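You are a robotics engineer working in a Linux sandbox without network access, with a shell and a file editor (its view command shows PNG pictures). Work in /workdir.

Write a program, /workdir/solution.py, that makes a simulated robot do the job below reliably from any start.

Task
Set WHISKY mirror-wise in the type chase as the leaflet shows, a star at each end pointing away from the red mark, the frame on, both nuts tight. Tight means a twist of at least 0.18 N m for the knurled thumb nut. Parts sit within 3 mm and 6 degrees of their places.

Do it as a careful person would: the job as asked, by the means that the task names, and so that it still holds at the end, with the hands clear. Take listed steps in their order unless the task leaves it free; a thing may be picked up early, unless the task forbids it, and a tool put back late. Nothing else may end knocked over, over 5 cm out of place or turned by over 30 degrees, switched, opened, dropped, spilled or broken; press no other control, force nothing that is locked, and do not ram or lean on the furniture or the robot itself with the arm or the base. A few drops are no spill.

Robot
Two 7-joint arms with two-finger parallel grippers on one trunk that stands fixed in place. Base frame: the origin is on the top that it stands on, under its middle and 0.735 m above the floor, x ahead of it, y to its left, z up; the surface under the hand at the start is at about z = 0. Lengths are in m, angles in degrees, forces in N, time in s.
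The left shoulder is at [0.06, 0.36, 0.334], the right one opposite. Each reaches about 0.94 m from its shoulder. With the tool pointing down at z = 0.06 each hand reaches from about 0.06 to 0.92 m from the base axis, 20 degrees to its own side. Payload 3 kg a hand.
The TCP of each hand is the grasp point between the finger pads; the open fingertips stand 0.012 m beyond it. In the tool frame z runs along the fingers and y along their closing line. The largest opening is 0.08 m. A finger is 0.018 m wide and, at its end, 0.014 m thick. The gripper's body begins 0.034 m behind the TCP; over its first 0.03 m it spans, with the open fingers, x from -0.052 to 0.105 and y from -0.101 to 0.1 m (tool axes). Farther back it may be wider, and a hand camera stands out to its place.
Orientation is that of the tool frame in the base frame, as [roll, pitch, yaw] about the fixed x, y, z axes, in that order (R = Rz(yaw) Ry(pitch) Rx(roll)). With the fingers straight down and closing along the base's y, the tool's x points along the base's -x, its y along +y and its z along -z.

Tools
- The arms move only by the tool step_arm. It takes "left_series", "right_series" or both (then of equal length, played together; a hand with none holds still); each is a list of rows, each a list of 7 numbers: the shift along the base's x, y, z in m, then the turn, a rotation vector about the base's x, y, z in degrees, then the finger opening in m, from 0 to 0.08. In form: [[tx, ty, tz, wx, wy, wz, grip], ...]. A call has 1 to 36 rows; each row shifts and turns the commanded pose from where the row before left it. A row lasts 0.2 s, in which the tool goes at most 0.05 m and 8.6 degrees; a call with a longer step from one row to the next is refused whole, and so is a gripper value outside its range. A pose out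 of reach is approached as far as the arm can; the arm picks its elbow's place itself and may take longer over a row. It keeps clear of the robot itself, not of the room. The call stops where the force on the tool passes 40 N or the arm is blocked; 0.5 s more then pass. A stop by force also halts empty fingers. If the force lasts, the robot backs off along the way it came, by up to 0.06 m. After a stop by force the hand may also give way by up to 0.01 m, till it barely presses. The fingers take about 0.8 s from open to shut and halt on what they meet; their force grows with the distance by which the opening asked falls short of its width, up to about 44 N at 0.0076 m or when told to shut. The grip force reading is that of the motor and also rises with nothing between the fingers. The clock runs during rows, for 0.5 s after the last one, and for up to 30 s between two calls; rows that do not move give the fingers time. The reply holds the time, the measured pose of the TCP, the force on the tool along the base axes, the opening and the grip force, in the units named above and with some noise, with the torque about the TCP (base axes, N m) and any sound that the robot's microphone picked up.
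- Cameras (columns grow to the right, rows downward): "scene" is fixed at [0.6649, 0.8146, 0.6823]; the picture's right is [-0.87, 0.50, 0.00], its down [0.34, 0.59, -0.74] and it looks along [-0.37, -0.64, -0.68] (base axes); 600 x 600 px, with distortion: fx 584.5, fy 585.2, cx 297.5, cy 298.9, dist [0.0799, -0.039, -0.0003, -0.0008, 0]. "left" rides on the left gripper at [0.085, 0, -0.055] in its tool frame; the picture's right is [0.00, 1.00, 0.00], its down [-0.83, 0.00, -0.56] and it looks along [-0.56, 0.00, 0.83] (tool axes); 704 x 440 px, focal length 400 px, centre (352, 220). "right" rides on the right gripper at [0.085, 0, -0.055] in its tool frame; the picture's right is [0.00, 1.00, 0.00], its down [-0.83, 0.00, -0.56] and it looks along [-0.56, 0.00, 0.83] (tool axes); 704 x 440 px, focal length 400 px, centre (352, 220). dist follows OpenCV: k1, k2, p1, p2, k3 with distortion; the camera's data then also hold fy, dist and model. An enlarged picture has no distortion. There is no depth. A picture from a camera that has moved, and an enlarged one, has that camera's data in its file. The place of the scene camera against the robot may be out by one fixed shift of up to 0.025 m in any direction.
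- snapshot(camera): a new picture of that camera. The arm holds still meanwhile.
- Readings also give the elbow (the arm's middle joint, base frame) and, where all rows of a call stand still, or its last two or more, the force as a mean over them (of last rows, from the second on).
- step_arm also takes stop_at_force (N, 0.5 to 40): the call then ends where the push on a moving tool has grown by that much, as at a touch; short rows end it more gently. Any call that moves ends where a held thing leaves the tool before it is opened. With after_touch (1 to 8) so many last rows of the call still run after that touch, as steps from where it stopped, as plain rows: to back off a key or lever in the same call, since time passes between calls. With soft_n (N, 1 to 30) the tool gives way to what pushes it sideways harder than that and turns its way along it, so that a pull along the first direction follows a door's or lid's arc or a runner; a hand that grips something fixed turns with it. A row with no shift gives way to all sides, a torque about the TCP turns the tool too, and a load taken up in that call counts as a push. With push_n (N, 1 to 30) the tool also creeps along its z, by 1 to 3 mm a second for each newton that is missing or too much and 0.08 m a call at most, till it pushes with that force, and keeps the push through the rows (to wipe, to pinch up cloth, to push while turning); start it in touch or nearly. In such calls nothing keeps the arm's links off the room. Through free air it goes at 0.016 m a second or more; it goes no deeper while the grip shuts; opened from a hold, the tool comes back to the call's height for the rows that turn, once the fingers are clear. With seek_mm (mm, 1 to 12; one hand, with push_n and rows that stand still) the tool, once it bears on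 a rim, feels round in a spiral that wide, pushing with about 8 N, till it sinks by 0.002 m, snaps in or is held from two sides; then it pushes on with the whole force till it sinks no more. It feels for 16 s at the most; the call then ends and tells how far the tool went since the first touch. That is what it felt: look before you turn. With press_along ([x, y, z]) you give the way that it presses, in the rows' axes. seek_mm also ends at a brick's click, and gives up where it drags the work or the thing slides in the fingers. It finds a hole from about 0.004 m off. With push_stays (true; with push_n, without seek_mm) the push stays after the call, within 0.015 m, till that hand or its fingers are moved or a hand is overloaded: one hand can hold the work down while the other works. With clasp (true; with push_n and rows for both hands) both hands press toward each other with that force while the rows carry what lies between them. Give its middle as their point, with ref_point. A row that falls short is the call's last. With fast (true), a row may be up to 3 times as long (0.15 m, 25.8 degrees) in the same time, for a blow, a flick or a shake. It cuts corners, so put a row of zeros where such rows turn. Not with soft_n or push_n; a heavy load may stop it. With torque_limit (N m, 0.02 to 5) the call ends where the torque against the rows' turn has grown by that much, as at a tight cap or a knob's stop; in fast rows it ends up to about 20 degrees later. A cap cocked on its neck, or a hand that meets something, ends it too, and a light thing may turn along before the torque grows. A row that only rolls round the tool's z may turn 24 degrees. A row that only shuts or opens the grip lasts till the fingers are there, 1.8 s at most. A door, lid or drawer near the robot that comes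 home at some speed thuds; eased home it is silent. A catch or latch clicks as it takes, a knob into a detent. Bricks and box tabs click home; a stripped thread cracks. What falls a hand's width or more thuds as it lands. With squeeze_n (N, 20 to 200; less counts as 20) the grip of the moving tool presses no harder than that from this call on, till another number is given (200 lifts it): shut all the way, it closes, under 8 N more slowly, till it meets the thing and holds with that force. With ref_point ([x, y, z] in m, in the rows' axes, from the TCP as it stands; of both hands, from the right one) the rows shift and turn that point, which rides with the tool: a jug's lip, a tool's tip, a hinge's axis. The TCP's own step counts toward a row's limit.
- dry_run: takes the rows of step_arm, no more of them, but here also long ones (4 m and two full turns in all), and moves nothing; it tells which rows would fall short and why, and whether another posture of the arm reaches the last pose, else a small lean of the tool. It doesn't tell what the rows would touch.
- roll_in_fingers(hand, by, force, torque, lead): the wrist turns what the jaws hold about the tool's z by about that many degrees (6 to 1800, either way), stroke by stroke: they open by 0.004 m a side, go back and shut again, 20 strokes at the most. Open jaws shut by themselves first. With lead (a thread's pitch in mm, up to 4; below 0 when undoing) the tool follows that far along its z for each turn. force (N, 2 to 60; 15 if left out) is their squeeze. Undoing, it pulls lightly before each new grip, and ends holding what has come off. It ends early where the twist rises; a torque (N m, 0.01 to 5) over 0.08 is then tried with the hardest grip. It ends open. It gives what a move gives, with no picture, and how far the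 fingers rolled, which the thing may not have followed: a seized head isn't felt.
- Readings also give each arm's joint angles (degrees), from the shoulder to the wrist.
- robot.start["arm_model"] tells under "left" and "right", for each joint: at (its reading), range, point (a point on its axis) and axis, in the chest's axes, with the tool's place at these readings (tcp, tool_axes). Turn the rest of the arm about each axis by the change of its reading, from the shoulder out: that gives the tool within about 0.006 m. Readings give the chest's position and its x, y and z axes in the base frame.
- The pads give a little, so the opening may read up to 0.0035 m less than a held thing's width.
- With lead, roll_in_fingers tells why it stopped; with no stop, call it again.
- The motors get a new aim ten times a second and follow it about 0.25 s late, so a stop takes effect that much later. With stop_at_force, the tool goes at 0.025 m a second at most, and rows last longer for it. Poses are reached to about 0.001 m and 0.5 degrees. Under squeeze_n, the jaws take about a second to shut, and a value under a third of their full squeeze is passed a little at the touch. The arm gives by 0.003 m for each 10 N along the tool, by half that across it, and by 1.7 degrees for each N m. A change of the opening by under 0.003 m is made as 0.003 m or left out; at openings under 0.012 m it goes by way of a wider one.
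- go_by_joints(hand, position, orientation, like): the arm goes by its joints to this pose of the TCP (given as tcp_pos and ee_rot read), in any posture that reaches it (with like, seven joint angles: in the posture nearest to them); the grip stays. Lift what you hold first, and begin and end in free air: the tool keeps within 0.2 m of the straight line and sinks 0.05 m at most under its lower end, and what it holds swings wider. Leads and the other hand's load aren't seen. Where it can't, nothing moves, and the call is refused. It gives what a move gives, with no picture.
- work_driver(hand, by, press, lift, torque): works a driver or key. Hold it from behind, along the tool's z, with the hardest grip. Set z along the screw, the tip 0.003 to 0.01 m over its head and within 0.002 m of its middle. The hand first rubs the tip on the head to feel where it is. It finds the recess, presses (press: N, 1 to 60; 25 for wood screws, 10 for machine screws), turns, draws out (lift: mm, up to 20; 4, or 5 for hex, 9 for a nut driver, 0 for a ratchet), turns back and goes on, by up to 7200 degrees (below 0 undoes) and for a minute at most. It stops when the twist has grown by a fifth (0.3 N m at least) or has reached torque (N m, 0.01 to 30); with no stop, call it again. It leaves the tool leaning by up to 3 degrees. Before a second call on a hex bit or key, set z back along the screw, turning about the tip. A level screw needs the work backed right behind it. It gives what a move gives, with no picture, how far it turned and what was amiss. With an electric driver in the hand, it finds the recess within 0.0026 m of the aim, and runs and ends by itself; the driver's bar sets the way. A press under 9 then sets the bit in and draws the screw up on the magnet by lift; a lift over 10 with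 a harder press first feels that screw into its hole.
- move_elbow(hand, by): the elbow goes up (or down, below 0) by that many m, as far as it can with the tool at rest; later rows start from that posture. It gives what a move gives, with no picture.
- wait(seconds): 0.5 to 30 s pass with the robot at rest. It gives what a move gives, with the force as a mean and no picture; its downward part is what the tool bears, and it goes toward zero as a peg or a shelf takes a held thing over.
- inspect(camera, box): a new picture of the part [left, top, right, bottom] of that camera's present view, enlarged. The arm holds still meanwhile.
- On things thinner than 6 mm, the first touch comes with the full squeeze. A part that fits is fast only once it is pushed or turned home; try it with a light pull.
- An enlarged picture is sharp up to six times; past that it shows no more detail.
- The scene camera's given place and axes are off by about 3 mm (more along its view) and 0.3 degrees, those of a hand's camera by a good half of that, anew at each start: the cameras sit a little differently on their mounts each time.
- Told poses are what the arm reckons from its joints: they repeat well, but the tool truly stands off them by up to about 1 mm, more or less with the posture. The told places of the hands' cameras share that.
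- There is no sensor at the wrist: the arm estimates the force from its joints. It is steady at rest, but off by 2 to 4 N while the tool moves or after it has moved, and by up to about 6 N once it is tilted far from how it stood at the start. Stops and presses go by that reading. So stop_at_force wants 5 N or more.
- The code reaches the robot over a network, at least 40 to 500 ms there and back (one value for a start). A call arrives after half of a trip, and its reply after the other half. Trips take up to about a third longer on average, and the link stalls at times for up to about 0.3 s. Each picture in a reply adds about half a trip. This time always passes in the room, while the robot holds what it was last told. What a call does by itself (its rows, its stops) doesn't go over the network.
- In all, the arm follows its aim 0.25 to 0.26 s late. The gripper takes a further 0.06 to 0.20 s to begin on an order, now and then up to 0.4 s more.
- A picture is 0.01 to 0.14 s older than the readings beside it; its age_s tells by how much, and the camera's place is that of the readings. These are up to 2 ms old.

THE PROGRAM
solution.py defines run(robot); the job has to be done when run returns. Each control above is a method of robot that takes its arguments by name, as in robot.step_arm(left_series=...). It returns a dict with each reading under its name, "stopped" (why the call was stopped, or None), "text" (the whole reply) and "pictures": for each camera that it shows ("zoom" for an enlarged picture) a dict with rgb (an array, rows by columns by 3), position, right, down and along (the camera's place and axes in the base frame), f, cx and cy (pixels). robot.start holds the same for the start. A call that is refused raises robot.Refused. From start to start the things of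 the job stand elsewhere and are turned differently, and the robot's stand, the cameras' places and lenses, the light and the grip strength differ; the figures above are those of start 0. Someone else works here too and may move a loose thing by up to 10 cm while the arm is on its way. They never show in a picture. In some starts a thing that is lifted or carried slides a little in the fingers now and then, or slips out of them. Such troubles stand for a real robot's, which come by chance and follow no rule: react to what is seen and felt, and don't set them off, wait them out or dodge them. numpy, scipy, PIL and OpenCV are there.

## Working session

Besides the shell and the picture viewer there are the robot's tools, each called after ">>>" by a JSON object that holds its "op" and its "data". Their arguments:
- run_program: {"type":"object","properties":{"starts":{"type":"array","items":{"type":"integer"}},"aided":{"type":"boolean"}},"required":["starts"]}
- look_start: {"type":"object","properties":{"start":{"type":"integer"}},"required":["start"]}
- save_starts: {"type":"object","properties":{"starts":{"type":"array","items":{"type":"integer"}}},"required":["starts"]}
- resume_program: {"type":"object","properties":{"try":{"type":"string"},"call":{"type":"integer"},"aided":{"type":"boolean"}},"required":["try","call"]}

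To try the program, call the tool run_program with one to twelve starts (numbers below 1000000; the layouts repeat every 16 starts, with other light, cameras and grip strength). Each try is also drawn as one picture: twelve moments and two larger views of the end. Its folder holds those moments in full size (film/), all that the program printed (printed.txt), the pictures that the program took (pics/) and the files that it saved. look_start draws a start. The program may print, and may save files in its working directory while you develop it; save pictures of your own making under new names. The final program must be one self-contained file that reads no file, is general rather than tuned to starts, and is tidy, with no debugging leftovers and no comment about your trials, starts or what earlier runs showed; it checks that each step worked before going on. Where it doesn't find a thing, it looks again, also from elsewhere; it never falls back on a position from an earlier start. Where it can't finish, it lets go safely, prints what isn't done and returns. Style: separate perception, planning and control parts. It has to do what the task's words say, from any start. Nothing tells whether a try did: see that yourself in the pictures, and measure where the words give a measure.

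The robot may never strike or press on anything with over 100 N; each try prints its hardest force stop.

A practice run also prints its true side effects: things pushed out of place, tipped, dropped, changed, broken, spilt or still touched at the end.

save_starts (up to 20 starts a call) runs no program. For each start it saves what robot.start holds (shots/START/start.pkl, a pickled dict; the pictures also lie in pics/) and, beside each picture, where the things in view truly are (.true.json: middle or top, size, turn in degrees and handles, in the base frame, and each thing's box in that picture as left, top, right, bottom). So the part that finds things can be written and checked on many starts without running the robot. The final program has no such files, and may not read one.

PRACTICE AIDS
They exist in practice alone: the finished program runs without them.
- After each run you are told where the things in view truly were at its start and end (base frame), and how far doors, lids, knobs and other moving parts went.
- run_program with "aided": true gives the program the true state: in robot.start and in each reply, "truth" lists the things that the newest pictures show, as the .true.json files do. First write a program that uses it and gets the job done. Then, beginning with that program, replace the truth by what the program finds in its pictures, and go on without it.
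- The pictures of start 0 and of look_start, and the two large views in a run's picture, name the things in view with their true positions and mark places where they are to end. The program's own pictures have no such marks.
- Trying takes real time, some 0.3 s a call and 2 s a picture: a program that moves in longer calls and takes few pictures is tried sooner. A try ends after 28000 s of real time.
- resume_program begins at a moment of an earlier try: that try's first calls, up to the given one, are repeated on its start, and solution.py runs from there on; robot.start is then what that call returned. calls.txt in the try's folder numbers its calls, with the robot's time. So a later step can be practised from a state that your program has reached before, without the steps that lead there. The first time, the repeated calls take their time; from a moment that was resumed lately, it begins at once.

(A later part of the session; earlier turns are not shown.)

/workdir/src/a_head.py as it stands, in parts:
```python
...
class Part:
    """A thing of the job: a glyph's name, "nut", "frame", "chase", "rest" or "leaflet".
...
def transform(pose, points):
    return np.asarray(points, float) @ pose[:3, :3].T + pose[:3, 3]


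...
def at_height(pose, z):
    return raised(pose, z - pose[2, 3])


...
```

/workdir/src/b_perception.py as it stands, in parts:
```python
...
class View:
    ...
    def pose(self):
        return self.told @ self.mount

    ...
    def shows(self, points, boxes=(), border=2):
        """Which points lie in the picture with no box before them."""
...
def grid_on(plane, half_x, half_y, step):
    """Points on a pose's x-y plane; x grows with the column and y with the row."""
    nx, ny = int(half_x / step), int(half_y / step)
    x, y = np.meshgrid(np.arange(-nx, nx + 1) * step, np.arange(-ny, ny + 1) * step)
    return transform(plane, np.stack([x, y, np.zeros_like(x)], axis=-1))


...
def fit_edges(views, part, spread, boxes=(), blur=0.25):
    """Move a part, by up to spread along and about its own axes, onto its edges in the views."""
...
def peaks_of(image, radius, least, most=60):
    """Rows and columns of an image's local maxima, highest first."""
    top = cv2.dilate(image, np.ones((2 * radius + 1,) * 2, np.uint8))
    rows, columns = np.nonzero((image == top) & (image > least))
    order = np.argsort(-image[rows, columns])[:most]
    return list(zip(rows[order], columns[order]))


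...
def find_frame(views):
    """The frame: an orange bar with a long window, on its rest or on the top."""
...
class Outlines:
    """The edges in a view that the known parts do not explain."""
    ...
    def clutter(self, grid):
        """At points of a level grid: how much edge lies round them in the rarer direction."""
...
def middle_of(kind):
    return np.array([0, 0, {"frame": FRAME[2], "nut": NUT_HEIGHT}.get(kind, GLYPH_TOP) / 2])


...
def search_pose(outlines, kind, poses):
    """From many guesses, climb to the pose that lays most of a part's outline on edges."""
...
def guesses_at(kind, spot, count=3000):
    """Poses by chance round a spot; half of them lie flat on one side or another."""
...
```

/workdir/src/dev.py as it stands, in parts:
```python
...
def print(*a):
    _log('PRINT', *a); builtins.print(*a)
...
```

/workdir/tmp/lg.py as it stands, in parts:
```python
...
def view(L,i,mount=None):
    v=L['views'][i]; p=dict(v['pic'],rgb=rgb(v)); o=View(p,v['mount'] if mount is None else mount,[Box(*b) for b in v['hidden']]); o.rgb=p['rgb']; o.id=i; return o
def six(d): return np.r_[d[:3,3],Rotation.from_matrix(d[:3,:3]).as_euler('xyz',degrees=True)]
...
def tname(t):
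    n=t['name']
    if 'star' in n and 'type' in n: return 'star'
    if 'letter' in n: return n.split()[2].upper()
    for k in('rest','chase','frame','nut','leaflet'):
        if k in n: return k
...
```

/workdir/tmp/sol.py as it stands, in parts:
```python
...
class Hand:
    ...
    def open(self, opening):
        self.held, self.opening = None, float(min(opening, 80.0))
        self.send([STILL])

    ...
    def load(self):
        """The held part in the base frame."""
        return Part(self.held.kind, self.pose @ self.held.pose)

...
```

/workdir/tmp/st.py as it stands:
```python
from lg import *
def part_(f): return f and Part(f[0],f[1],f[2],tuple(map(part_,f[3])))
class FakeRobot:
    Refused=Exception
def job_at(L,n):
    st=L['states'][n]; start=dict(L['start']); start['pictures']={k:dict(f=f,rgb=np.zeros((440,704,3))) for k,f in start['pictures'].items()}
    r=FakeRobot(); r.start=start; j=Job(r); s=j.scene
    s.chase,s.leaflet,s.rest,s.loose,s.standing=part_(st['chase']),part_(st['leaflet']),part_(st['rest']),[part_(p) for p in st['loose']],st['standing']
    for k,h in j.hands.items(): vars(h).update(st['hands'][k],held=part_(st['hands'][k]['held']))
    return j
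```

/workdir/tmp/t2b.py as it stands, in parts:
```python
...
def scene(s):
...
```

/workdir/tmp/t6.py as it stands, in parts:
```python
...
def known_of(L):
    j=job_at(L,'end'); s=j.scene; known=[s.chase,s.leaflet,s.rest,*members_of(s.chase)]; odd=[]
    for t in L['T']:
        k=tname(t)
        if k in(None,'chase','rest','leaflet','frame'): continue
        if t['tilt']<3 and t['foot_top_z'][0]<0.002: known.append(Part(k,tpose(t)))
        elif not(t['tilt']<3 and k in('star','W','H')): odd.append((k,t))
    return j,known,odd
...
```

```bash
cd /workdir && cat src/e_job.py src/x1.py
```

```text
# ======================================================================================
# The job
# ======================================================================================

# Where a hand waits: its bearing and distance from the shoulder, and its height.
PARKING = {"left": (50.0, 420.0, 450.0), "right": (25.0, 330.0, 480.0)}

# Places for a hand's camera, high over the top: the hand, x, y, heading and pitch. The first
# four are always visited, the others while something is missing.
SURVEY = [("left", 380, 270, -45, 0), ("left", 260, 150, -45, CAMERA_DOWN),
          ("left", 380, 270, -45, CAMERA_DOWN), ("left", 500, 390, -45, CAMERA_DOWN),
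          ("left", 370, 540, 20, CAMERA_DOWN), ("right", 250, -60, 55, CAMERA_DOWN),
          ("right", 290, 200, 70, CAMERA_DOWN), ("left", 580, 500, 15, CAMERA_DOWN),
          ("left", 200, 640, 60, CAMERA_DOWN)]
TRIES = 6
NUT_OPENING = 2 * NUT_RADIUS + 7
TIGHT, FIRM = 0.2, 0.35    # N m: the twist that a nut must bear, and the one that it is then given
JAMMED = 0.5               # N m, as the arm reads it while it turns


class Job:
    def __init__(self, robot):
        readings = dict(robot.start)
        self.hands = {side: Hand(robot, side, readings) for side in ("left", "right")}
        self.arms = {side: hand.arm for side, hand in self.hands.items()}
        self.scene = Scene([arm.shoulder for arm in self.arms.values()])
        self.hand = self.hands["right"]    # the hand at work
        self.doubts = []

    def missing(self):
        """The parts that are not yet in the chase, each at its place there."""
        return plan_members()[len(self.scene.chase.members) if self.scene.chase else 0:]

    # ---- Getting about

    def travel(self, goal, then=()):
        """Go to a pose by a free way, from which the arm can also go on to some further poses."""
        hand = self.hand
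        routes = plan_routes(hand.arm, self.scene, hand.pose, hand.read("joint angles")[6], goal,
                             max(hand.width, hand.opening), hand.held)
        for legs in routes:
            if hand.can_follow([pose for leg in legs for pose in leg[1:]] + list(then)):
                return hand.go_by(legs)
        raise NoWay(f"the {hand.side} hand has no free way")

    def park(self):
        bearing, radius, height = PARKING[self.hand.side]
        spot = pose_of(*self.hand.arm.shoulder[:2], height, yaw=bearing) @ pose_of(x=radius)
        self.travel(tool_pose(spot[:3, 3], bearing))

    def use(self, side):
        """Make room for one hand by parking the other."""
        if self.hand.side != side:
            self.park()
            self.hand = self.hands[side]
        return self.hand

    # ---- Looking

    def survey(self):
        """Look over the top till all that is still needed has been found."""
        scene, views, found = self.scene, [], []
        members = scene.chase.members if scene.chase else ()
        wanted = Counter(part.kind for part in self.missing())
        chase = frame = None
        for side, x, y, heading, pitch in SURVEY:
            with suppress(NoWay):
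                hand = self.use(side)
                hand.opening = 80.0
                self.travel(camera_over(x, y, 450, heading, pitch))
                views.append(hand.look_sharply() if pitch else hand.look())
                found += find_types(views[-1]) + find_nuts(views[-1]) if pitch else []
            if len(views) < 4:
                continue
            scene.leaflet = scene.leaflet or find_leaflet(views)
            chase = chase or (members and confirm(views, scene.chase)) or find_chase(views)
            frame = frame or (find_frame(views) if wanted["frame"] else None)
            if chase:
                scene.chase = replace(chase, members=members)
            if frame:
                scene.rest = scene.rest or Part("rest", at_height(frame.pose, 0))
            scene.loose = [frame] if frame else []
            scene.loose += distinct(scene.strangers(found))
            if chase and scene.leaflet and not wanted - Counter(part.kind for part in scene.loose):
                break
        if not (chase and scene.leaflet):
            raise Setback("the chase or the leaflet was not found")
        scene.standing += [part.pose[:2, 3] for part in scene.loose]

    def calibrate(self):
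        """Find how the camera sits on the hand, from looks at the chase as the wrist turns."""
        hand, chase, fits = self.hand, self.scene.chase, []
        for tool in plan_looks(hand.arm, chase.pose):
            self.travel(tool)
            fits.append(fit_edges([hand.look()], Part("chase", chase.pose), (9, 9, 3, 0.5, 0.5, 1.5),
                                  all_boxes(members_of(chase))))
            if fits[-1].support[1] < 0.3:
                raise Setback("the chase is not where it was")
        hand.mount, chase.pose = calibrate(fits, chase.pose, hand.mount)
        hand.calibrated = True

    def measure_chase(self, view, with_members=False):
        """The chase's pose as the arm reckons it in its present posture."""
        chase, hidden = self.scene.chase, boxes_of(self.hand.load()) if self.hand.held else []
        if not with_members:
            chase, hidden = Part("chase", chase.pose), hidden + all_boxes(members_of(chase))
        fit = fit_edges([view], chase, (4, 4, 1.5, 0, 0, 1.5), hidden)
        if fit.support[1] < 0.3:
            raise Setback("the chase is not where it was")
        self.scene.chase.pose = at_height(fit.pose, 0)
        return fit.pose

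    def measure_load(self, view):
        """Find how the held part sits in the fingers; it may slide and turn between the pads."""
        hand, held = self.hand, self.hand.held
        spread = np.array((4, 1.5, 2, 0.5, 3, 1) if held.kind == "frame" else (4, 1.5, 4, 0, 4, 0))
        if abs(held.pose[1, 1]) < 0.7:
            spread = spread[[1, 0, 2, 4, 3, 5]]
        for scale in (1.0, 2.5):
            fit = fit_edges([view], hand.load(), scale * spread)
            if min(fit.support[:2]) > 0.3:
                held.pose = inverse(hand.pose) @ fit.pose
                return
        raise Setback(f"the {held.kind} has moved in the fingers")

    def measure_loose(self, view, part):
        """The exact pose of a loose part that the hand hovers over."""
        guess = part
        if part.kind in GLYPHS:
            guess = read_glyph(view, *part.pose[:2, 3], reach=12)
            if guess.kind != part.kind or guess.score < 0.6:
                raise Setback(f"the {part.kind} is not where it was")
            guess.pose = min(twins_of(guess), key=lambda pose: turn_between(pose, part.pose))
        spread = {"nut": (12, 12, 0, 0, 0, 0), "frame": (9, 9, 0, 0, 0, 2)}
        fit = fit_edges([view], guess, spread.get(part.kind, (2, 2, 0, 0, 0, 6)))
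        if min(fit.support[:2]) < 0.25 or max(fit.support[:2]) < 0.4:
            raise Setback(f"the {part.kind} is not where it was")
        return fit.pose

    def measure_member(self, views, chase, member, spread=(3, 2, 0, 0, 0, 3), least=0.3):
        """Correct a part's pose in the chase; the answer is whether it was seen there."""
        others = [other for other in self.scene.chase.members if other is not member]
        hidden = all_boxes([Part("chase", chase), *members_of(Part("chase", chase, members=others))])
        fit = fit_edges(views, Part(member.kind, chase @ member.pose), spread, hidden)
        if fit.support[1] > least:
            member.pose = inverse(chase) @ fit.pose
        return fit.support[1] > least

    def check_way_down(self, view, tool, opening):
        """Make sure that nothing has been put where the hand is about to go."""
        strangers = self.scene.strangers(find_types(view) + find_nuts(view))
        if gap_between(transform(tool, hand_points(round(opening))), all_boxes(strangers)) < 2:
            raise Setback("something has been moved into the hand's way")

    # ---- Taking parts

    def take(self, part, grasp):
        hand, grip = self.use(grasp.side), grasp.grip
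        if not hand.calibrated:
            self.calibrate()
        hand.opening = grip.opening
        tool = grasp.pose @ grip.aim
        self.travel(at_height(tool, HOVER), then=[tool])
        view = hand.look()
        part.pose = self.measure_loose(view, Part(part.kind, grasp.pose))
        tool = part.pose @ grip.aim
        self.check_way_down(view, tool, hand.opening)
        hand.follow([[hand.pose, at_height(tool, 70)]])
        if hand.feel_to(tool, 5.0, 10.0):
            raise Setback(f"the fingers met something beside the {part.kind}")
        hand.settle(tool, 0.4, 0.6, 2)
        hand.shut()
        if not -3.0 < hand.width - grip.width < 1.5:
            hand.open(grip.opening)
            raise Setback(f"the fingers did not get the {part.kind}")
        hand.held, hand.held_width = Part(part.kind, inverse(grip.hold)), hand.width
        self.scene.loose.remove(part)
        hand.lift()

    def carry_to_free_spot(self, place):
        """Bring the load over a spot where it can be left; the answer is its pose there."""
        hand = self.hand
        for pose in plan_set_downs(self.arms, self.scene, hand.side, hand.held, place):
            tool = pose @ inverse(hand.held.pose)
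            with suppress(NoWay):
                self.travel(at_height(tool, HOVER), then=[tool])
                return pose
        raise Stuck(f"there is no room to set the {hand.held.kind} down")

    def set_down(self, place=None):
        """Leave the load on a free spot, from which it can be taken straight to its place."""
        hand, kind = self.hand, self.hand.held.kind
        hand.lift()
        pose = self.carry_to_free_spot(place)
        with suppress(Setback):
            self.measure_load(hand.look())
        tool = pose @ inverse(hand.held.pose)
        hand.follow([[hand.pose, at_height(tool, HOVER)]])
        hand.feel_to(raised(tool, 12), 5.0)
        hand.feel_to(raised(tool, -1.0), 2.0)
        pose = hand.load().pose
        hand.open(hand.width + 16)
        self.scene.loose.append(Part(kind, pose_of(*pose[:2, 3], yaw=yaw_of(pose))))
        hand.lift()

    def take_any(self, kind, place):
        """Take a part of some kind, or else one that is in its way.

        The answer is whether it can go to the place as it is held.
        """
        for part, grasp in plan_pick(self.arms, self.scene, kind, place):
            with suppress(NoWay):
                self.take(part, grasp)
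                return grasp.direct
        raise Setback(f"no {kind} was found that a hand can take")

    def fetch(self, kind, place):
        """Get a part into a hand, and bring it over its place in the chase."""
        for _ in range(6):
            if self.take_any(kind, place):
                tool = self.scene.chase.pose @ place @ inverse(self.hand.held.pose)
                with suppress(NoWay):
                    self.travel(at_height(tool, HOVER), then=[tool])
                    return self.hand
            self.set_down(place if self.hand.held.kind == kind else None)
        raise Setback(f"the {kind} could not be taken squarely")

    def aim(self, place):
        """Look at the load and at the chase; the answer is the tool's pose that seats the load."""
        view, held = self.hand.look(), self.hand.held
        self.measure_load(view)
        if not is_well_held(held.kind, inverse(held.pose)):
            raise Setback(f"the {held.kind} has slid in the fingers")
        chase = self.measure_chase(view, with_members=held.kind == "frame")
        return chase @ place @ inverse(held.pose)

    def shifted(self, tool, x=0.0, y=0.0, z=0.0):
        """A pose moved along the chase's axes."""
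        return pose_of(*self.scene.chase.pose[:3, :3] @ (x, y, z)) @ tool

    def let_go(self, place):
        """Release the load, and check from above that it sits in its place."""
        hand, member = self.hand, Part(self.hand.held.kind, place)
        hand.open(hand.width + 14)
        hand.lift()
        view = hand.look()
        if not self.measure_member([view], self.measure_chase(view), member, (6, 2, 0, 0, 0, 3)):
            raise Setback(f"the {member.kind} does not sit in its place")
        self.scene.chase.members += (member,)

    # ---- The steps

    def set_type(self, kind, place):
        """Lower a type beside its neighbour, and slide it up against it."""
        index = len(self.scene.chase.members)
        hand, rim = self.fetch(kind, place), CHASE[2] - POCKET_FLOOR + 2.5
        gap = 0.6 if index == len(LINE) - 1 else 2.0
        slack = 0.0
        if index:
            slack = max(slack, (slot_of(index - 1) - self.scene.chase.members[-1].pose)[0, 3])
        if hand.feel_to(self.shifted(self.aim(place), x=-4.0 - slack, z=rim), 5.0):
            raise Setback(f"the {kind} met something over the chase")
        for number in range(4):
            tool = self.aim(place)
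            if number or slack > gap:
                hand.feel_to(self.shifted(tool, x=0.7, z=rim), 0.6)    # this closes up the line
            hand.feel_to(self.shifted(tool, x=-gap, z=rim), 1.0)
            hand.settle(self.shifted(tool, x=-gap, z=rim), 0.4)
            hand.feel_to(self.shifted(tool, x=-gap, z=1.5), 1.5)
            if number and hand.pose[2, 3] > tool[2, 3] + 5:
                hand.seek(2.0)
            if hand.pose[2, 3] < tool[2, 3] + 5:
                return self.seat_type(place, tool, gap)
            hand.lift(tool[2, 3] + rim + 1)
        raise Setback(f"the {kind} does not go into the pocket")

    def seat_type(self, place, tool, gap):
        """Square a type up in the pocket, slide it to its place, and let it go."""
        hand = self.hand
        height = hand.pose[2, 3] - tool[2, 3]
        height = 1.5 if abs(height - 1.5) < 0.4 else height + 1.0    # clear of the floor
        hand.settle(self.shifted(tool, x=-gap, z=height), 0.25, rounds=6)
        hand.feel_to(self.shifted(tool, x=1.0 if gap > 1 else -gap, z=height - 0.8), 0.6)
        self.let_go(place)

    def check_line(self):
        """Measure the types, which the frame has to pass."""
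        hand, chase = self.hand, self.scene.chase
        hand.opening = 80.0
        views = [tool_pose(chase.pose[:3, 3], yaw_of(chase.pose) + turn) for turn in (0, 180)]
        self.travel(at_height(max(views, key=hand.arm.room) @ pose_of(x=FRAME_GRIP_X), HOVER + 10))
        view = hand.look()
        pose = self.measure_chase(view)
        for member in chase.members:
            self.measure_member([view], pose, member)

    def set_frame(self, place):
        self.check_line()
        hand, over = self.fetch("frame", place), POCKET_FLOOR + GLYPH_TOP - FRAME_SEAT
        if hand.feel_to(raised(self.aim(place), over + 3), 5.0):
            raise Setback("the frame met something over the chase")
        for along in (0, 0, -0.5, 0.5, -1, 1):
            tool = self.shifted(self.aim(place), x=along)
            hand.settle(raised(tool, over), 0.2, 0.15, 8)
            hand.feel_to(raised(tool, -1), 1.5)
            if hand.pose[2, 3] < tool[2, 3] + 1.5:
                return self.let_go(place)
            hand.feel_to(raised(tool, over + 1), 3.0, 20.0)
        raise Setback("the frame does not go over the types")

    def put_on_nut(self, place):
        """Lower a nut over a stud till it bears on the thread, and give it a first turn."""
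        hand, over = self.fetch("nut", place), STUD_TOP - NUT_SEAT
        if hand.feel_to(raised(self.aim(place), over + 16), 5.0):
            raise Setback("the nut met something over the chase")
        for _ in range(3):
            tool = self.aim(place)
            hand.feel_to(raised(tool, over + 1.5), 4.0)
            hand.settle(raised(tool, over + 1.5), 0.3, 1.0, 3)
            hand.feel_to(raised(tool, 3), 1.0, 6.0)
            if hand.pose[2, 3] > tool[2, 3] + over - 4.5:
                hand.seek(3.0)
            self.measure_load(hand.look())
            nut = Part("nut", inverse(self.scene.chase.pose) @ hand.load().pose)
            if apart(nut.pose, place) < 6 and nut.pose[2, 3] < STUD_TOP - 4:
                hand.twist(STROKE / 2, 8.0, JAMMED, sink=0.5)
                hand.open(NUT_OPENING)
                nut.pose = at_height(place, nut.pose[2, 3])
                self.face_nut(nut)
                self.scene.chase.members += (nut,)
                return
            hand.lift(tool[2, 3] + over + 16)
        raise Setback("the nut does not go over the stud")

    def face_nut(self, nut):
        """Set the open fingers round a nut on its stud; the answer is its height over its seat."""
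        hand, chase = self.hand, self.scene.chase
        heading = min((yaw_of(chase.pose) + turn for turn in (0, 180)),
                      key=lambda heading: abs(wrap(heading - heading_of(hand.pose))))
        hand.follow([[hand.pose, tool_pose(hand.pose[:3, 3], heading)]])
        view = hand.look()
        if not self.measure_member([view], self.measure_chase(view), nut, (0.5, 0.5, 3, 1, 1, 0)):
            raise Setback("the nut is not on its stud")
        nut.pose = pose_of(np.sign(nut.pose[0, 3]) * STUD_X, 0, nut.pose[2, 3])
        hand.feel_to(tool_pose((chase.pose @ nut.pose)[:3, 3] + (0, 0, NUT_GRIP), heading), 1.0)
        return nut.pose[2, 3] - NUT_SEAT

    def run_nut_down(self, nut):
        """Turn a nut with a light grip till it is near its seat, pressing on it if it idles."""
        hand, height, idle, sink = self.hand, self.face_nut(nut), 0, 1.0
        start = heading_of(hand.pose) + STROKE / 2
        while height > 0.9 and idle < 3:
            count = int(np.clip(round((height - 0.3) / NUT_PITCH * 360 / STROKE), 2, 5))
            for stroke in range(count):
                hand.regrip(start, NUT_OPENING, rise=sink * (stroke > 0))
                if hand.twist(STROKE, 8.0 if sink else 16.0, JAMMED, sink):
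                    break
            hand.open(NUT_OPENING)
            before, height = height, self.face_nut(nut)
            idle = idle + 1 if before - height < 0.08 * count else 0
            sink = 1.0 * (idle > 0)
        if height > 2.0:
            raise Setback("the nut does not run down its stud")

    def tighten_nut(self):
        """Run the newest nut down, and tighten it with the hardest grip."""
        nut, chase = self.scene.chase.members[-1], self.scene.chase
        if apart(self.hand.pose, chase.pose @ nut.pose) > 5:
            side, tool = plan_nut_grip(self.arms, chase.pose @ nut.pose)
            self.use(side).opening = NUT_OPENING
            self.travel(at_height(tool, HOVER), then=[tool])
        self.run_nut_down(nut)
        hand = self.hand
        start = tool_pose(hand.pose[:3, 3], heading_of(hand.pose) + STROKE / 2 - 2)

        def stroke(torque):
            hand.follow([[hand.pose, start]])
            return hand.tighten(STROKE - 5, torque)

        tight = any(stroke(TIGHT) for _ in range(10))
        tight = stroke(FIRM) or stroke(FIRM) or tight
        if not tight or self.face_nut(nut) > 1.5:
            self.doubts.append("a nut may not be tight")
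        hand.lift()

    def fit(self, count):
        """Bring the next part to its place, unless the chase already holds so many."""
        if len(self.scene.chase.members) >= count:
            return
        part = self.missing()[0]
        if part.kind == "frame":
            self.set_frame(part.pose)
        elif part.kind == "nut":
            self.put_on_nut(part.pose)
        else:
            self.set_type(part.kind, part.pose)

    # ---- The whole

    def recover(self):
        """After a setback: free the hand, and see anew where everything is."""
        if self.hand.held:
            self.set_down()
        self.hand.open(max(self.hand.opening, self.hand.width + 8))
        self.hand.lift()
        self.survey()

    def attempt(self, step, *arguments):
        for number in range(TRIES):
            try:
                if number:
                    self.recover()
                return step(*arguments)
            except Setback as setback:
                print(f"Setback: {setback}.")
        raise Stuck("too many setbacks")

    def leave(self):
        """Let go of any load where it can stand, and take the hand away."""
        with suppress(Setback, Stuck):
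            if self.hand.held:
                self.set_down()
        with suppress(Setback):
            self.hand.lift()
            self.park()

    def do(self):
        steps = [("finding the parts", self.survey)]
        for count, part in enumerate(plan_members(), 1):
            steps += [(f"fitting part {count} ({part.kind})", self.fit, count)]
            steps += [(f"tightening part {count}", self.tighten_nut)] * (part.kind == "nut")
        try:
            while steps:
                self.attempt(*steps[0][1:])
                steps.pop(0)
        except Stuck as reason:
            self.doubts.append(f"{reason}; not done: {', '.join(step[0] for step in steps)}")
        self.leave()
        print(f"Unfinished: {'; '.join(self.doubts)}." if self.doubts else
              "Done: the line is set, the frame is on and both nuts are tight.")


def run(robot):
    Job(robot).do()
def experiment(robot):
    job=Job(robot); job.survey(); s=job.scene
    rnd=np.random.default_rng(int(abs(s.chase.pose[0,3]*7+s.chase.pose[1,3])))
    for n in (1,2,3): job.attempt(job.fit,n)
    C=s.chase.pose
    spots=[C@pose_of(rnd.uniform(-75,-20),rnd.uniform(-25,15)), C@pose_of(rnd.uniform(20,110),rnd.uniform(-35,0))]
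    todo=[p for p in s.loose if p.kind!='frame']; rnd.shuffle(todo)
    used=[]
    for k,part in enumerate(todo):
        try:
            gs=[g for g in plan_grasps(job.arms,s,part,None,most_cost=6) if g.side=='left']
            if not gs: continue
            job.take(part,gs[rnd.integers(len(gs))]); hand=job.hand
            if spots and (part.kind!='nut' or rnd.random()<0.3): spot,tilt=spots.pop(),rnd.uniform(0,10)
            else:
                free=[p for p in free_spots(job.arms,s) if all(apart(p,u)>85 for u in used) and job.arms['left'].polar(p)[1]>300 and gap_between(p[None,:3,3],s.boxes())>60]
                spot,tilt=(free[0] if free else hand.pose),rnd.uniform(35,55)*(1.5 if part.kind=='nut' else 1)
            used.append(spot); b=job.arms['left'].polar(spot)[0]
            for _ in range(12):
                tool=tool_pose((*spot[:2,3],100),b+rnd.uniform(-150,100),tilt*rnd.choice([-1,1]))
                if job.arms['left'].room(tool)>8 and s.clearance(tool,50)>15:
                    try: job.travel(tool); break
                    except NoWay: pass
            hand.open(70); hand.send([STILL]*3); hand.lift(130)
        except Setback as e: print(e); job.hand.held=None; job.hand.lift()
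    try:
        fr=[p for p in s.loose if p.kind=='frame'][0]
        job.take(fr,plan_grasps(job.arms,s,fr,pose_of(0,0,22))[0]); hand=job.hand
        goal=C@inverse(hand.held.pose); sh=rnd.uniform(0.25,0.75)
        goal=min([goal,C@pose_of(yaw=180)@inverse(hand.held.pose)],key=lambda g:abs(wrap(heading_of(g)-heading_of(hand.pose))))
        hand.follow([[hand.pose,stepped(hand.pose,difference(hand.pose,at_height(goal,100))*sh)]]); hand.open(80); hand.send([STILL]*3)
    except Setback as e: print(e)
    hand=job.use('left'); LOG['cases']=[]; LOG['high']=[]; T={}
    for side,x,y,h,p in SURVEY[1:5]:
        hand.opening=80.; job.travel(camera_over(x,y,450,h,p)); LOG['high'].append(hand.look_sharply().id)
        for t in robot.snapshot(camera='left')['truth']: T[tuple(t['centre'])]=t
    LOG['T']=list(T.values())
    for t in T.values():
        k=_tname(t)
        if k in(None,'chase','rest','leaflet'): continue
        c=np.array(t['centre'])*1e3; rel=transform(inverse(C),c)
        if k in('star','W','H') and abs(rel[1])<3 and t['tilt']<3 and 10<rel[0]<85: continue
        if t['tilt']<4 and t['foot_top_z'][0]<0.002: continue
        ids=[]; b=job.arms['left'].polar(pose_of(*c))[0]
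        for h in(-160,-70,20,110):
            tool=tool_pose((*c[:2]+rnd.normal(size=2)*4,125),b+h)
            if job.arms['left'].room(tool)>2 and s.clearance(tool,80)>10:
                try: job.travel(tool); ids.append(hand.look().id)
                except Setback: pass
        LOG['cases'].append((k,t,ids)); print(k,rel.round(),t['tilt'],t['foot_top_z'],len(ids))
```

```bash
cd /workdir && cp -r src src_v4 && python3 build.py dev && cat build.py tmp/p.sh tmp/t6.py && sed -n 1,60p tmp/lg.py
```

```text
built 2037 lines
import sys,glob
parts=[open(f).read().rstrip('\n')+'\n' for f in sorted(glob.glob('/workdir/src/[a-e]_*.py'))]
src='\n\n'.join(parts)
open('/workdir/tmp/sol.py','w').write(src)
for extra in sys.argv[1:]:
    if ':' in extra:
        import pickle,base64
        r,c=extra.split(':'); L=pickle.load(open(glob.glob(f'/workdir/runs/{r}*/log.pkl')[0],'rb'))
        src+='\nRESUME='+repr(base64.b64encode(pickle.dumps((L['states'][int(c) if c!='end' else c],L['start']))).decode())+'\n'; continue
    src+='\n\n'+open(f'/workdir/src/{extra}.py').read()
open('/workdir/solution.py','w').write(src)
compile(src,'solution.py','exec')
print('built',len(src.splitlines()),'lines')
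#!/bin/bash
# compact view of a run's log:  p.sh NNN[_startS] [cols]
d=$(ls -d /workdir/runs/$1* | head -1)
sed -e 's/<do<run//; s/<set_type<do//; s/<set_type//; s/<attempt//; s/ q\[[^]]*\]//; s/; the commanded pose now.*//; s/  */ /g; s/\[ /[/g; s/ \]/]/g; s/ tilt 0//; s/load@chase/@/; s/ Tz[-0-9.]*//; s/measure_/m_/' "$d/log.txt" | grep -v ' view [0-9]' | cut -c1-${2:-200}
from st import *
import time
def known_of(L):
    j=job_at(L,'end'); s=j.scene; known=[s.chase,s.leaflet,s.rest,*members_of(s.chase)]; odd=[]
    for t in L['T']:
        k=tname(t)
        if k in(None,'chase','rest','leaflet','frame'): continue
        if t['tilt']<3 and t['foot_top_z'][0]<0.002: known.append(Part(k,tpose(t)))
        elif not(t['tilt']<3 and k in('star','W','H')): odd.append((k,t))
    return j,known,odd
def draw(v,part,im):
    rows=edges_all_round(part.kind); p=transform(part.pose,rows[:,:3]); f=np.sum(rows[:,6:9]@part.pose[:3,:3].T*(v.pose[:3,3]-p),1)>0
    for u in v.project(p[f])[0]: cv2.circle(im,tuple(np.rint(((u+.5)*2-.5)*16).astype(int)),16,(0,255,0),-1,cv2.LINE_AA,4)
    u=v.project(transform(part.pose,[(0,0,19),(0,0,50)] if part.kind!='nut' else [(0,0,6),(0,0,26)]))[0]*2
    cv2.line(im,tuple(u[0].astype(int)),tuple(u[1].astype(int)),(255,0,0),1)
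if __name__=='__main__':
  ims=[];names=[]
  for run in sys.argv[1:]:
    L=load(run); V=[view(L,i) for i in L['high']]; j,known,odd=known_of(L)
    O=[Outlines(v,known) for v in V]
    for k,t in odd:
        c=np.array(t['centre'])*1e3; spot=c+(3,-3,0)
        near=sorted((o for o in O if o.view.shows(spot,border=30)),key=lambda o:np.linalg.norm(o.view.pose[:3,3]-spot))[:3]
        t0=time.time(); p=search_pose(near,k,guesses_at(k,spot))
        print(run,k,len(near),f"{p.score:.2f} err",transform(p.pose,middle_of(k))-c,f"tilt {tilt_of(p.pose):.0f}/{t['tilt']} {time.time()-t0:.1f}s")
        o=near[0]; v=o.view; im=cv2.resize(np.ascontiguousarray(v.rgb[...,::-1]),None,fx=2,fy=2,interpolation=cv2.INTER_CUBIC)
        im[cv2.resize(o.edges.astype(np.uint8),None,fx=2,fy=2,interpolation=0)>0]//=2; draw(v,p,im)
        u=(v.project(c[None])[0][0]*2).astype(int); ims.append(cv2.copyMakeBorder(im,110,110,110,110,0)[u[1]:u[1]+220,u[0]:u[0]+220].copy()); names.append(f'{run[9:]} {k} {p.score:.2f}')
  cv2.imwrite('/workdir/tmp/o.png',sheet(ims,6,1,names))
import sys,pickle,glob; sys.path.insert(0,'/workdir/tmp')
import sol
from sol import *
from sheet import sheet
np.set_printoptions(precision=2,suppress=True,linewidth=200)
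def load(run):
    f=glob.glob(f'/workdir/runs/{run}*/log.pkl')[0]; return pickle.load(open(f,'rb'))
def rgb(v): return cv2.imdecode(np.frombuffer(v['pic']['png'],np.uint8),1)
def view(L,i,mount=None):
    v=L['views'][i]; p=dict(v['pic'],rgb=rgb(v)); o=View(p,v['mount'] if mount is None else mount,[Box(*b) for b in v['hidden']]); o.rgb=p['rgb']; o.id=i; return o
def six(d): return np.r_[d[:3,3],Rotation.from_matrix(d[:3,:3]).as_euler('xyz',degrees=True)]
def part_of(f,key='pose'):
    p=Part(f['kind'],f[key])
    if f.get('members'): p.members=[Part(*m) for m in f['members']]
    return p
def refit(L,k,**kw):
    f=L['fits'][k]; V=[view(L,i) for i in f['views']]
    return V,fit_edges(V,part_of(f),kw.pop('spread',f['spread']),[Box(*b) for b in f['boxes']],**{**f['kw'],**kw})
def overlay(v,fit,scale=1):
    im=cv2.resize(np.ascontiguousarray(v.rgb[...,::-1]),None,fx=scale,fy=scale,interpolation=cv2.INTER_CUBIC)
    for vv,local,t,n,w in fit.matches:
        if vv is not v: continue
        for u,ww in zip(v.project(transform(fit.pose,local))[0],w):
            cv2.circle(im,tuple(np.rint(((u+.5)*scale-.5)*16).astype(int)),20,(0,255,0) if ww>0.4 else (0,0,255),-1,cv2.LINE_AA,4)
    return np.ascontiguousarray(im[::-1,::-1])
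def tname(t):
    n=t['name']
    if 'star' in n and 'type' in n: return 'star'
    if 'letter' in n: return n.split()[2].upper()
    for k in('rest','chase','frame','nut','leaflet'):
        if k in n: return k
def tpose(t):
    k=tname(t); p=pose_of(t['centre'][0]*1e3,t['centre'][1]*1e3,t['foot_top_z'][0]*1e3,yaw=t['yaw'])
    return p@pose_of(y={'chase':-11,'leaflet':-96.5}.get(k,0))
if __name__=='__main__':
    L=load(sys.argv[1]); ims=[]; names=[]
    for a in sys.argv[4:]:
        if a[0]=='v': ims.append(np.ascontiguousarray(rgb(L['views'][int(a[1:])])[::-1,::-1,::-1]))
        else:
            V,f=refit(L,int(a)); ims.append(overlay(V[0],f)); print(a,six(inverse(L['fits'][int(a)]['pose'])@f.pose),f.support)
        names.append(a)
    cv2.imwrite('/workdir/tmp/o.png',sheet(ims,int(sys.argv[2]),float(sys.argv[3]),names))
```

>>> {"op": "run_program", "data": {"starts": [7,8,9,12], "aided": true}}

```text
start 7: the program ran to its end; ended at 1050 s after 507 calls; force stops 0; side effects: none; picture: runs/034_start7/film.png
truly, at the start (base frame, m): steel type chase middle [0.484, 0.301, 0.022], turned -133.0 degrees; brass star type middle [0.307, 0.194, 0.019], turned -88.0 degrees; brass letter y type middle [0.199, 0.315, 0.019], turned 43.0 degrees; brass letter k type middle [0.468, 0.549, 0.019], turned 112.0 degrees; brass letter s type middle [0.342, 0.351, 0.019], turned 10.0 degrees; brass letter i type middle [0.41, 0.4, 0.019], turned 67.0 degrees; brass letter h type middle [0.228, 0.211, 0.019], turned -133.0 degrees; brass letter w type middle [0.371, 0.437, 0.019], turned -61.0 degrees; brass star type middle [0.434, 0.444, 0.019], turned 98.0 degrees; orange clamp frame middle [0.573, 0.246, 0.018], turned -139.0 degrees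; knurled thumb nut middle [0.44, 0.046, 0.007], turned 154.0 degrees; knurled thumb nut middle [0.372, 0.118, 0.007], turned -29.0 degrees; strap stamp leaflet middle [0.671, 0.076, 0.133], turned -132.0 degrees; frame rest middle [0.573, 0.246, 0.007], turned -139.0 degrees; small carton of rivets middle [0.543, -0.178, 0.025], turned -131.0 degrees; small carton of burrs middle [0.488, -0.234, 0.033], turned -136.0 degrees
truly, at the end (base frame, m): steel type chase middle [0.48, 0.303, 0.022], turned -134.0 degrees; brass star type middle [0.421, 0.256, 0.029], turned -134.0 degrees; brass letter y type middle [0.509, 0.348, 0.029], turned -134.0 degrees; brass letter k type middle [0.495, 0.333, 0.029], turned -134.0 degrees; brass letter s type middle [0.481, 0.319, 0.029], turned 46.0 degrees; brass letter i type middle [0.471, 0.308, 0.029], turned -134.0 degrees; brass letter h type middle [0.457, 0.294, 0.029], turned 46.0 degrees; brass letter w type middle [0.439, 0.275, 0.029], turned -134.0 degrees; brass star type middle [0.524, 0.363, 0.029], turned -133.0 degrees; orange clamp frame middle [0.473, 0.31, 0.026], turned 46.0 degrees; knurled thumb nut middle [0.551, 0.392, 0.037], turned -129.0 degrees; knurled thumb nut middle [0.394, 0.229, 0.037], turned 157.0 degrees
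Done: the line is set, the frame is on and both nuts are tight.

start 8: the program ran to its end; ended at 1217 s after 550 calls; force stops 0; side effects: none; picture: runs/034_start8/film.png
truly, at the start (base frame, m): steel type chase middle [0.331, 0.161, 0.022], turned -136.0 degrees; brass star type middle [0.216, 0.228, 0.019], turned -102.0 degrees; brass letter y type middle [0.12, 0.136, 0.019], turned 54.0 degrees; brass letter k type middle [0.364, 0.319, 0.019], turned -28.0 degrees; brass letter s type middle [0.255, 0.194, 0.019], turned 136.0 degrees; brass letter i type middle [0.405, 0.366, 0.019], turned -121.0 degrees; brass letter h type middle [0.148, -0.072, 0.019], turned -121.0 degrees; brass letter w type middle [0.3, 0.261, 0.019], turned -54.0 degrees; brass star type middle [0.21, 0.402, 0.019], turned 40.0 degrees; orange clamp frame middle [0.471, 0.103, 0.018], turned -132.0 degrees; knurled thumb nut middle [0.293, -0.03, 0.007], turned -1.0 degrees; knurled thumb nut middle [0.206, -0.101, 0.007], turned -68.0 degrees; strap stamp leaflet middle [0.601, -0.005, 0.133], turned -135.0 degrees; frame rest middle [0.471, 0.103, 0.007], turned -132.0 degrees
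truly, at the end (base frame, m): steel type chase middle [0.331, 0.161, 0.022], turned -136.0 degrees; brass star type middle [0.269, 0.117, 0.029], turned -136.0 degrees; brass letter y type middle [0.362, 0.206, 0.029], turned -136.0 degrees; brass letter k type middle [0.346, 0.191, 0.029], turned -136.0 degrees; brass letter s type middle [0.332, 0.178, 0.029], turned -136.0 degrees; brass letter i type middle [0.321, 0.167, 0.029], turned 44.0 degrees; brass letter h type middle [0.307, 0.154, 0.029], turned -136.0 degrees; brass letter w type middle [0.288, 0.135, 0.029], turned -136.0 degrees; brass star type middle [0.378, 0.221, 0.029], turned -136.0 degrees; orange clamp frame middle [0.324, 0.169, 0.026], turned -136.0 degrees; knurled thumb nut middle [0.242, 0.091, 0.037], turned -145.0 degrees; knurled thumb nut middle [0.405, 0.247, 0.037], turned -55.0 degrees
Done: the line is set, the frame is on and both nuts are tight.

start 9: the program ran to its end; ended at 1071 s after 646 calls; force stops 0; side effects: none; picture: runs/034_start9/film.png
truly, at the start (base frame, m): steel type chase middle [0.359, 0.189, 0.022], turned -135.0 degrees; brass letter k type middle [0.4, 0.407, 0.019], turned 68.0 degrees; brass letter s type middle [0.252, 0.318, 0.019], turned 73.0 degrees; brass letter i type middle [0.311, 0.395, 0.019], turned -12.0 degrees; brass letter h type middle [0.222, 0.051, 0.019], turned -43.0 degrees; brass letter w type middle [0.282, 0.274, 0.019], turned -25.0 degrees; brass star type middle [0.303, 0.474, 0.019], turned 79.0 degrees; orange clamp frame middle [0.481, 0.171, 0.018], turned -132.0 degrees; knurled thumb nut middle [0.356, 0.064, 0.007], turned -146.0 degrees; knurled thumb nut middle [0.322,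 -0.053, 0.007], turned 108.0 degrees; strap stamp leaflet middle [0.601, 0.035, 0.133], turned -140.0 degrees; frame rest middle [0.481, 0.171, 0.007], turned -132.0 degrees
truly, at the end (base frame, m): steel type chase middle [0.36, 0.191, 0.022], turned -134.0 degrees; brass star type middle [0.3, 0.144, 0.029], turned -134.0 degrees; brass letter y type middle [0.387, 0.237, 0.029], turned -134.0 degrees; brass letter k type middle [0.373, 0.222, 0.029], turned -134.0 degrees; brass letter s type middle [0.36, 0.208, 0.029], turned -134.0 degrees; brass letter i type middle [0.349, 0.197, 0.029], turned 46.0 degrees; brass letter h type middle [0.336, 0.183, 0.029], turned 46.0 degrees; brass letter w type middle [0.318, 0.163, 0.029], turned -134.0 degrees; brass star type middle [0.403, 0.253, 0.029], turned -134.0 degrees; orange clamp frame middle [0.352, 0.199, 0.026], turned 46.0 degrees; knurled thumb nut middle [0.274, 0.117, 0.037], turned 17.0 degrees; knurled thumb nut middle [0.429, 0.281, 0.037], turned 4.0 degrees
Done: the line is set, the frame is on and both nuts are tight.

start 12: the program ran to its end; ended at 1141 s after 574 calls; force stops 0; side effects: none; picture: runs/034_start12/film.png
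truly, at the start (base frame, m): steel type chase middle [0.381, 0.245, 0.022], turned -135.0 degrees; brass star type middle [0.272, 0.289, 0.019], turned 27.0 degrees; brass letter y type middle [0.258, 0.237, 0.019], turned -40.0 degrees; brass letter k type middle [0.539, 0.387, 0.019], turned 114.0 degrees; brass letter s type middle [0.235, 0.323, 0.019], turned -32.0 degrees; brass letter i type middle [0.361, 0.372, 0.019], turned -102.0 degrees; brass letter h type middle [0.256, 0.119, 0.019], turned 30.0 degrees; brass letter w type middle [0.343, 0.318, 0.019], turned -159.0 degrees; brass star type middle [0.351, 0.479, 0.019], turned -105.0 degrees; orange clamp frame middle [0.56, 0.26, 0.018], turned -121.0 degrees; knurled thumb nut middle [0.344, 0.027, 0.007], turned 150.0 degrees; knurled thumb nut middle [0.174, 0.116, 0.007], turned 176.0 degrees; strap stamp leaflet middle [0.639, 0.074, 0.133], turned -132.0 degrees; frame rest middle [0.56, 0.26, 0.007], turned -121.0 degrees; small carton of rivets middle [0.472, -0.249, 0.025], turned -131.0 degrees
truly, at the end (base frame, m): steel type chase middle [0.381, 0.245, 0.022], turned -135.0 degrees; brass star type middle [0.32, 0.199, 0.029], turned -135.0 degrees; brass letter y type middle [0.41, 0.29, 0.029], turned -135.0 degrees; brass letter k type middle [0.395, 0.275, 0.029], turned -135.0 degrees; brass letter s type middle [0.381, 0.261, 0.029], turned 45.0 degrees; brass letter i type middle [0.371, 0.25, 0.029], turned 45.0 degrees; brass letter h type middle [0.357, 0.237, 0.029], turned 45.0 degrees; brass letter w type middle [0.338, 0.218, 0.029], turned -135.0 degrees; brass star type middle [0.425, 0.305, 0.029], turned -135.0 degrees; orange clamp frame middle [0.373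, 0.252, 0.026], turned 45.0 degrees; knurled thumb nut middle [0.452, 0.333, 0.037], turned 75.0 degrees; knurled thumb nut middle [0.293, 0.172, 0.037], turned -142.0 degrees
Setback: the H is not where it was.
Setback: the nut is not where it was.
Done: the line is set, the frame is on and both nuts are tight.
```

```bash
cd /workdir && cat tmp/st.py tmp/ed.py && cat > tmp/t7.py <<'E'
from t6 import *
import pickle,os
def setup(run):
    L=load(run); V=[view(L,i) for i in L['high']]; j,known,odd=known_of(L)
    f=f'/workdir/tmp/odd_{run}.pkl'
    if not os.path.exists(f):
        O=[Outlines(v,known) for v in V]; out=[]
        for k,t in odd:
            spot=np.array(t['centre'])*1e3
            near=sorted((o for o in O if o.view.shows(spot,border=30)),key=lambda o:np.linalg.norm(o.view.pose[:3,3]-spot))[:3]
            out.append((k,search_pose(near,k,guesses_at(k,spot)).pose))
        pickle.dump(out,open(f,'wb'))
    return L,V,j,known,[Part(*p) for p in pickle.load(open(f,'rb'))]
if __name__=='__main__':
  for run in sys.argv[1:]:
    L,V,j,known,odd=setup(run)
    ft=[t for t in L['T'] if tname(t)=='frame'][0]; fr=find_frame(V)
    print(run,'frame truth',np.array(ft['centre'])*1e3,ft['tilt'],ft['yaw'],'found',fr and (six(fr.pose),round(fr.score,2),fit_edges(V,fr,(1,1,0,0,0,.5),blur=.6).support[:2]))
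    print('  standing',len(j.scene.standing))
    outlines=[Outlines(v,known+([fr] if fr else [])) for v in V]
    grid=grid_on(at_height(j.scene.chase.pose,18),500,400,3.0)
    seen=np.array([v.shows(grid,border=30) for v in V])
    cl=np.sum([o.clutter(grid) for o in outlines]*seen,axis=0)/(seen.sum(axis=0)+0.3)
    for pk in peaks_of(cl.astype(np.float32),5,0.01,22):
        s=grid[pk]; d=[np.linalg.norm(transform(p.pose,middle_of(p.kind))[:2]-s[:2]) for p in odd]; i=np.argmin(d)
        print('  ',s[:2].round(),f'{cl[pk]:.3f}',(odd[i].kind,round(d[i],1)) if d[i]<25 else '', end=';')
    print(' n odd',len(odd))
E
cd tmp && python3 t7.py 033_start6 033_start7 033_start8 033_start10
```

```text
from lg import *
def part_(f): return f and Part(f[0],f[1],f[2],tuple(map(part_,f[3])))
class FakeRobot:
    Refused=Exception
def job_at(L,n):
    st=L['states'][n]; start=dict(L['start']); start['pictures']={k:dict(f=f,rgb=np.zeros((440,704,3))) for k,f in start['pictures'].items()}
    r=FakeRobot(); r.start=start; j=Job(r); s=j.scene
    s.chase,s.leaflet,s.rest,s.loose,s.standing=part_(st['chase']),part_(st['leaflet']),part_(st['rest']),[part_(p) for p in st['loose']],st['standing']
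    for k,h in j.hands.items(): vars(h).update(st['hands'][k],held=part_(st['hands'][k]['held']))
    return j
import os; os.chdir('/workdir')
A,B,C,D,E,V=['src/'+n for n in('a_head.py','b_perception.py','c_planning.py','d_control.py','e_job.py','dev.py')]
def sub(f,a,b,n=1):
    s=open(f).read(); assert s.count(a)>=1,(f,a); open(f,'w').write(s.replace(a,b) if n==0 else s.replace(a,b,n))
def between(f,a,b,new):
    s=open(f).read(); i=s.index(a); j=s.index(b,i) if b else len(s); open(f,'w').write(s[:i]+new+s[j:])
033_start6 frame truth [544. 285.  17.] 6 -136.0 found (array([543.71, 285.69,  14.  ,  -0.  ,  -0.  ,  44.46]), 0.65, array([0.56, 0.55]))
  standing 13
   [393. 466.] 0.059 ('I', np.float64(2.0));   [311. 332.] 0.055 ('S', np.float64(2.1));   [386. 330.] 0.054 ('star', np.float64(4.1));   [461. 305.] 0.039 ('K', np.float64(4.2));   [778. 396.] 0.029 ;   [709. 693.] 0.025 ;   [686. 669.] 0.025 ;   [23. 20.] 0.022 ;   [423. 747.] 0.022 ;   [ 72. 270.] 0.021 ;   [722. 459.] 0.019 ;   [512. 791.] 0.018 ;   [402. 765.] 0.015 ;   [784. 358.] 0.013 ;   [529. 354.] 0.011 ; n odd 4
033_start7 frame truth [533. 260.  15.] 173 -124.0 found (array([536.23, 256.8 ,   0.  ,   0.  ,   0.  ,  57.31]), 0.81, array([0.36, 0.45]))
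  standing 13
   [322. 218.] 0.074 ('I', np.float64(19.0));   [309. 103.] 0.073 ('nut', np.float64(4.9));   [380. 485.] 0.070 ('nut', np.float64(6.4));   [520. 349.] 0.059 ('K', np.float64(8.6));   [690. 675.] 0.031 ;   [ 74. 270.] 0.026 ;   [515. 786.] 0.024 ;   [729. 461.] 0.023 ;   [771. 401.] 0.023 ;   [432. 741.] 0.021 ;   [321. 685.] 0.016 ;   [478. 252.] 0.015 ;   [789. 359.] 0.015 ;   [472. 312.] 0.015 ;   [398. 224.] 0.014 ;   [816. 458.] 0.014 ;   [403. 764.] 0.013 ;   [ 290. -140.] 0.013 ;   [226. -59.] 0.012 ;   [622. 781.] 0.011 ;   [572. 391.] 0.011 ;   [547. 422.] 0.011 ; n odd 5
033_start8 frame truth [394. 139.  10.] 15 -135.0 found (array([397.86, 135.48,  -0.  ,   0.  ,  -0.  ,  45.38]), 0.71, array([0.31, 0.41]))
  standing 13
   [338. 191.] 0.077 ('nut', np.float64(3.2));   [62. 23.] 0.068 ('K', np.float64(7.2));   [152.  51.] 0.060 ('nut', np.float64(7.2));   [21. -8.] 0.049 ;   [420. 252.] 0.028 ;   [ 76. 269.] 0.024 ;   [ 13. -65.] 0.022 ;   [651. 253.] 0.021 ;   [-59.  11.] 0.021 ;   [429. 738.] 0.019 ;   [770. 367.] 0.018 ;   [278. 631.] 0.016 ;   [-54. -33.] 0.015 ;   [222. 420.] 0.015 ;   [472. 737.] 0.013 ;   [225. -66.] 0.013 ;   [ 285. -146.] 0.012 ;   [558. 542.] 0.011 ;   [500. 668.] 0.011 ;   [467. 177.] 0.010 ;   [527. 404.] 0.010 ;   [547. 419.] 0.010 ; n odd 3
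033_start10 frame truth [449. 211.  15.] 30 -133.0 found (array([454.4 , 207.17,  14.  ,   0.  ,   0.  ,  46.88]), 0.68, array([0.23, 0.39]))
  standing 13
   [14.  5.] 0.061 ;   [293. 196.] 0.061 ('K', np.float64(5.1));   [305. 126.] 0.056 ('nut', np.float64(1.5));   [675. 656.] 0.040 ;   [512. 785.] 0.038 ;   [429. 846.] 0.033 ;   [ 74. 270.] 0.031 ;   [706. 343.] 0.030 ;   [590. 575.] 0.023 ;   [428. 748.] 0.023 ;   [-60.   9.] 0.021 ;   [ 14. -65.] 0.020 ;   [488. 321.] 0.017 ;   [343. 696.] 0.017 ;   [826. 457.] 0.016 ;   [732. 384.] 0.014 ;   [404. 244.] 0.013 ;   [763. 364.] 0.013 ;   [229. -69.] 0.012 ;   [580. 757.] 0.010 ;   [664. 267.] 0.010 ;   [612. 444.] 0.010 ; n odd 2
```

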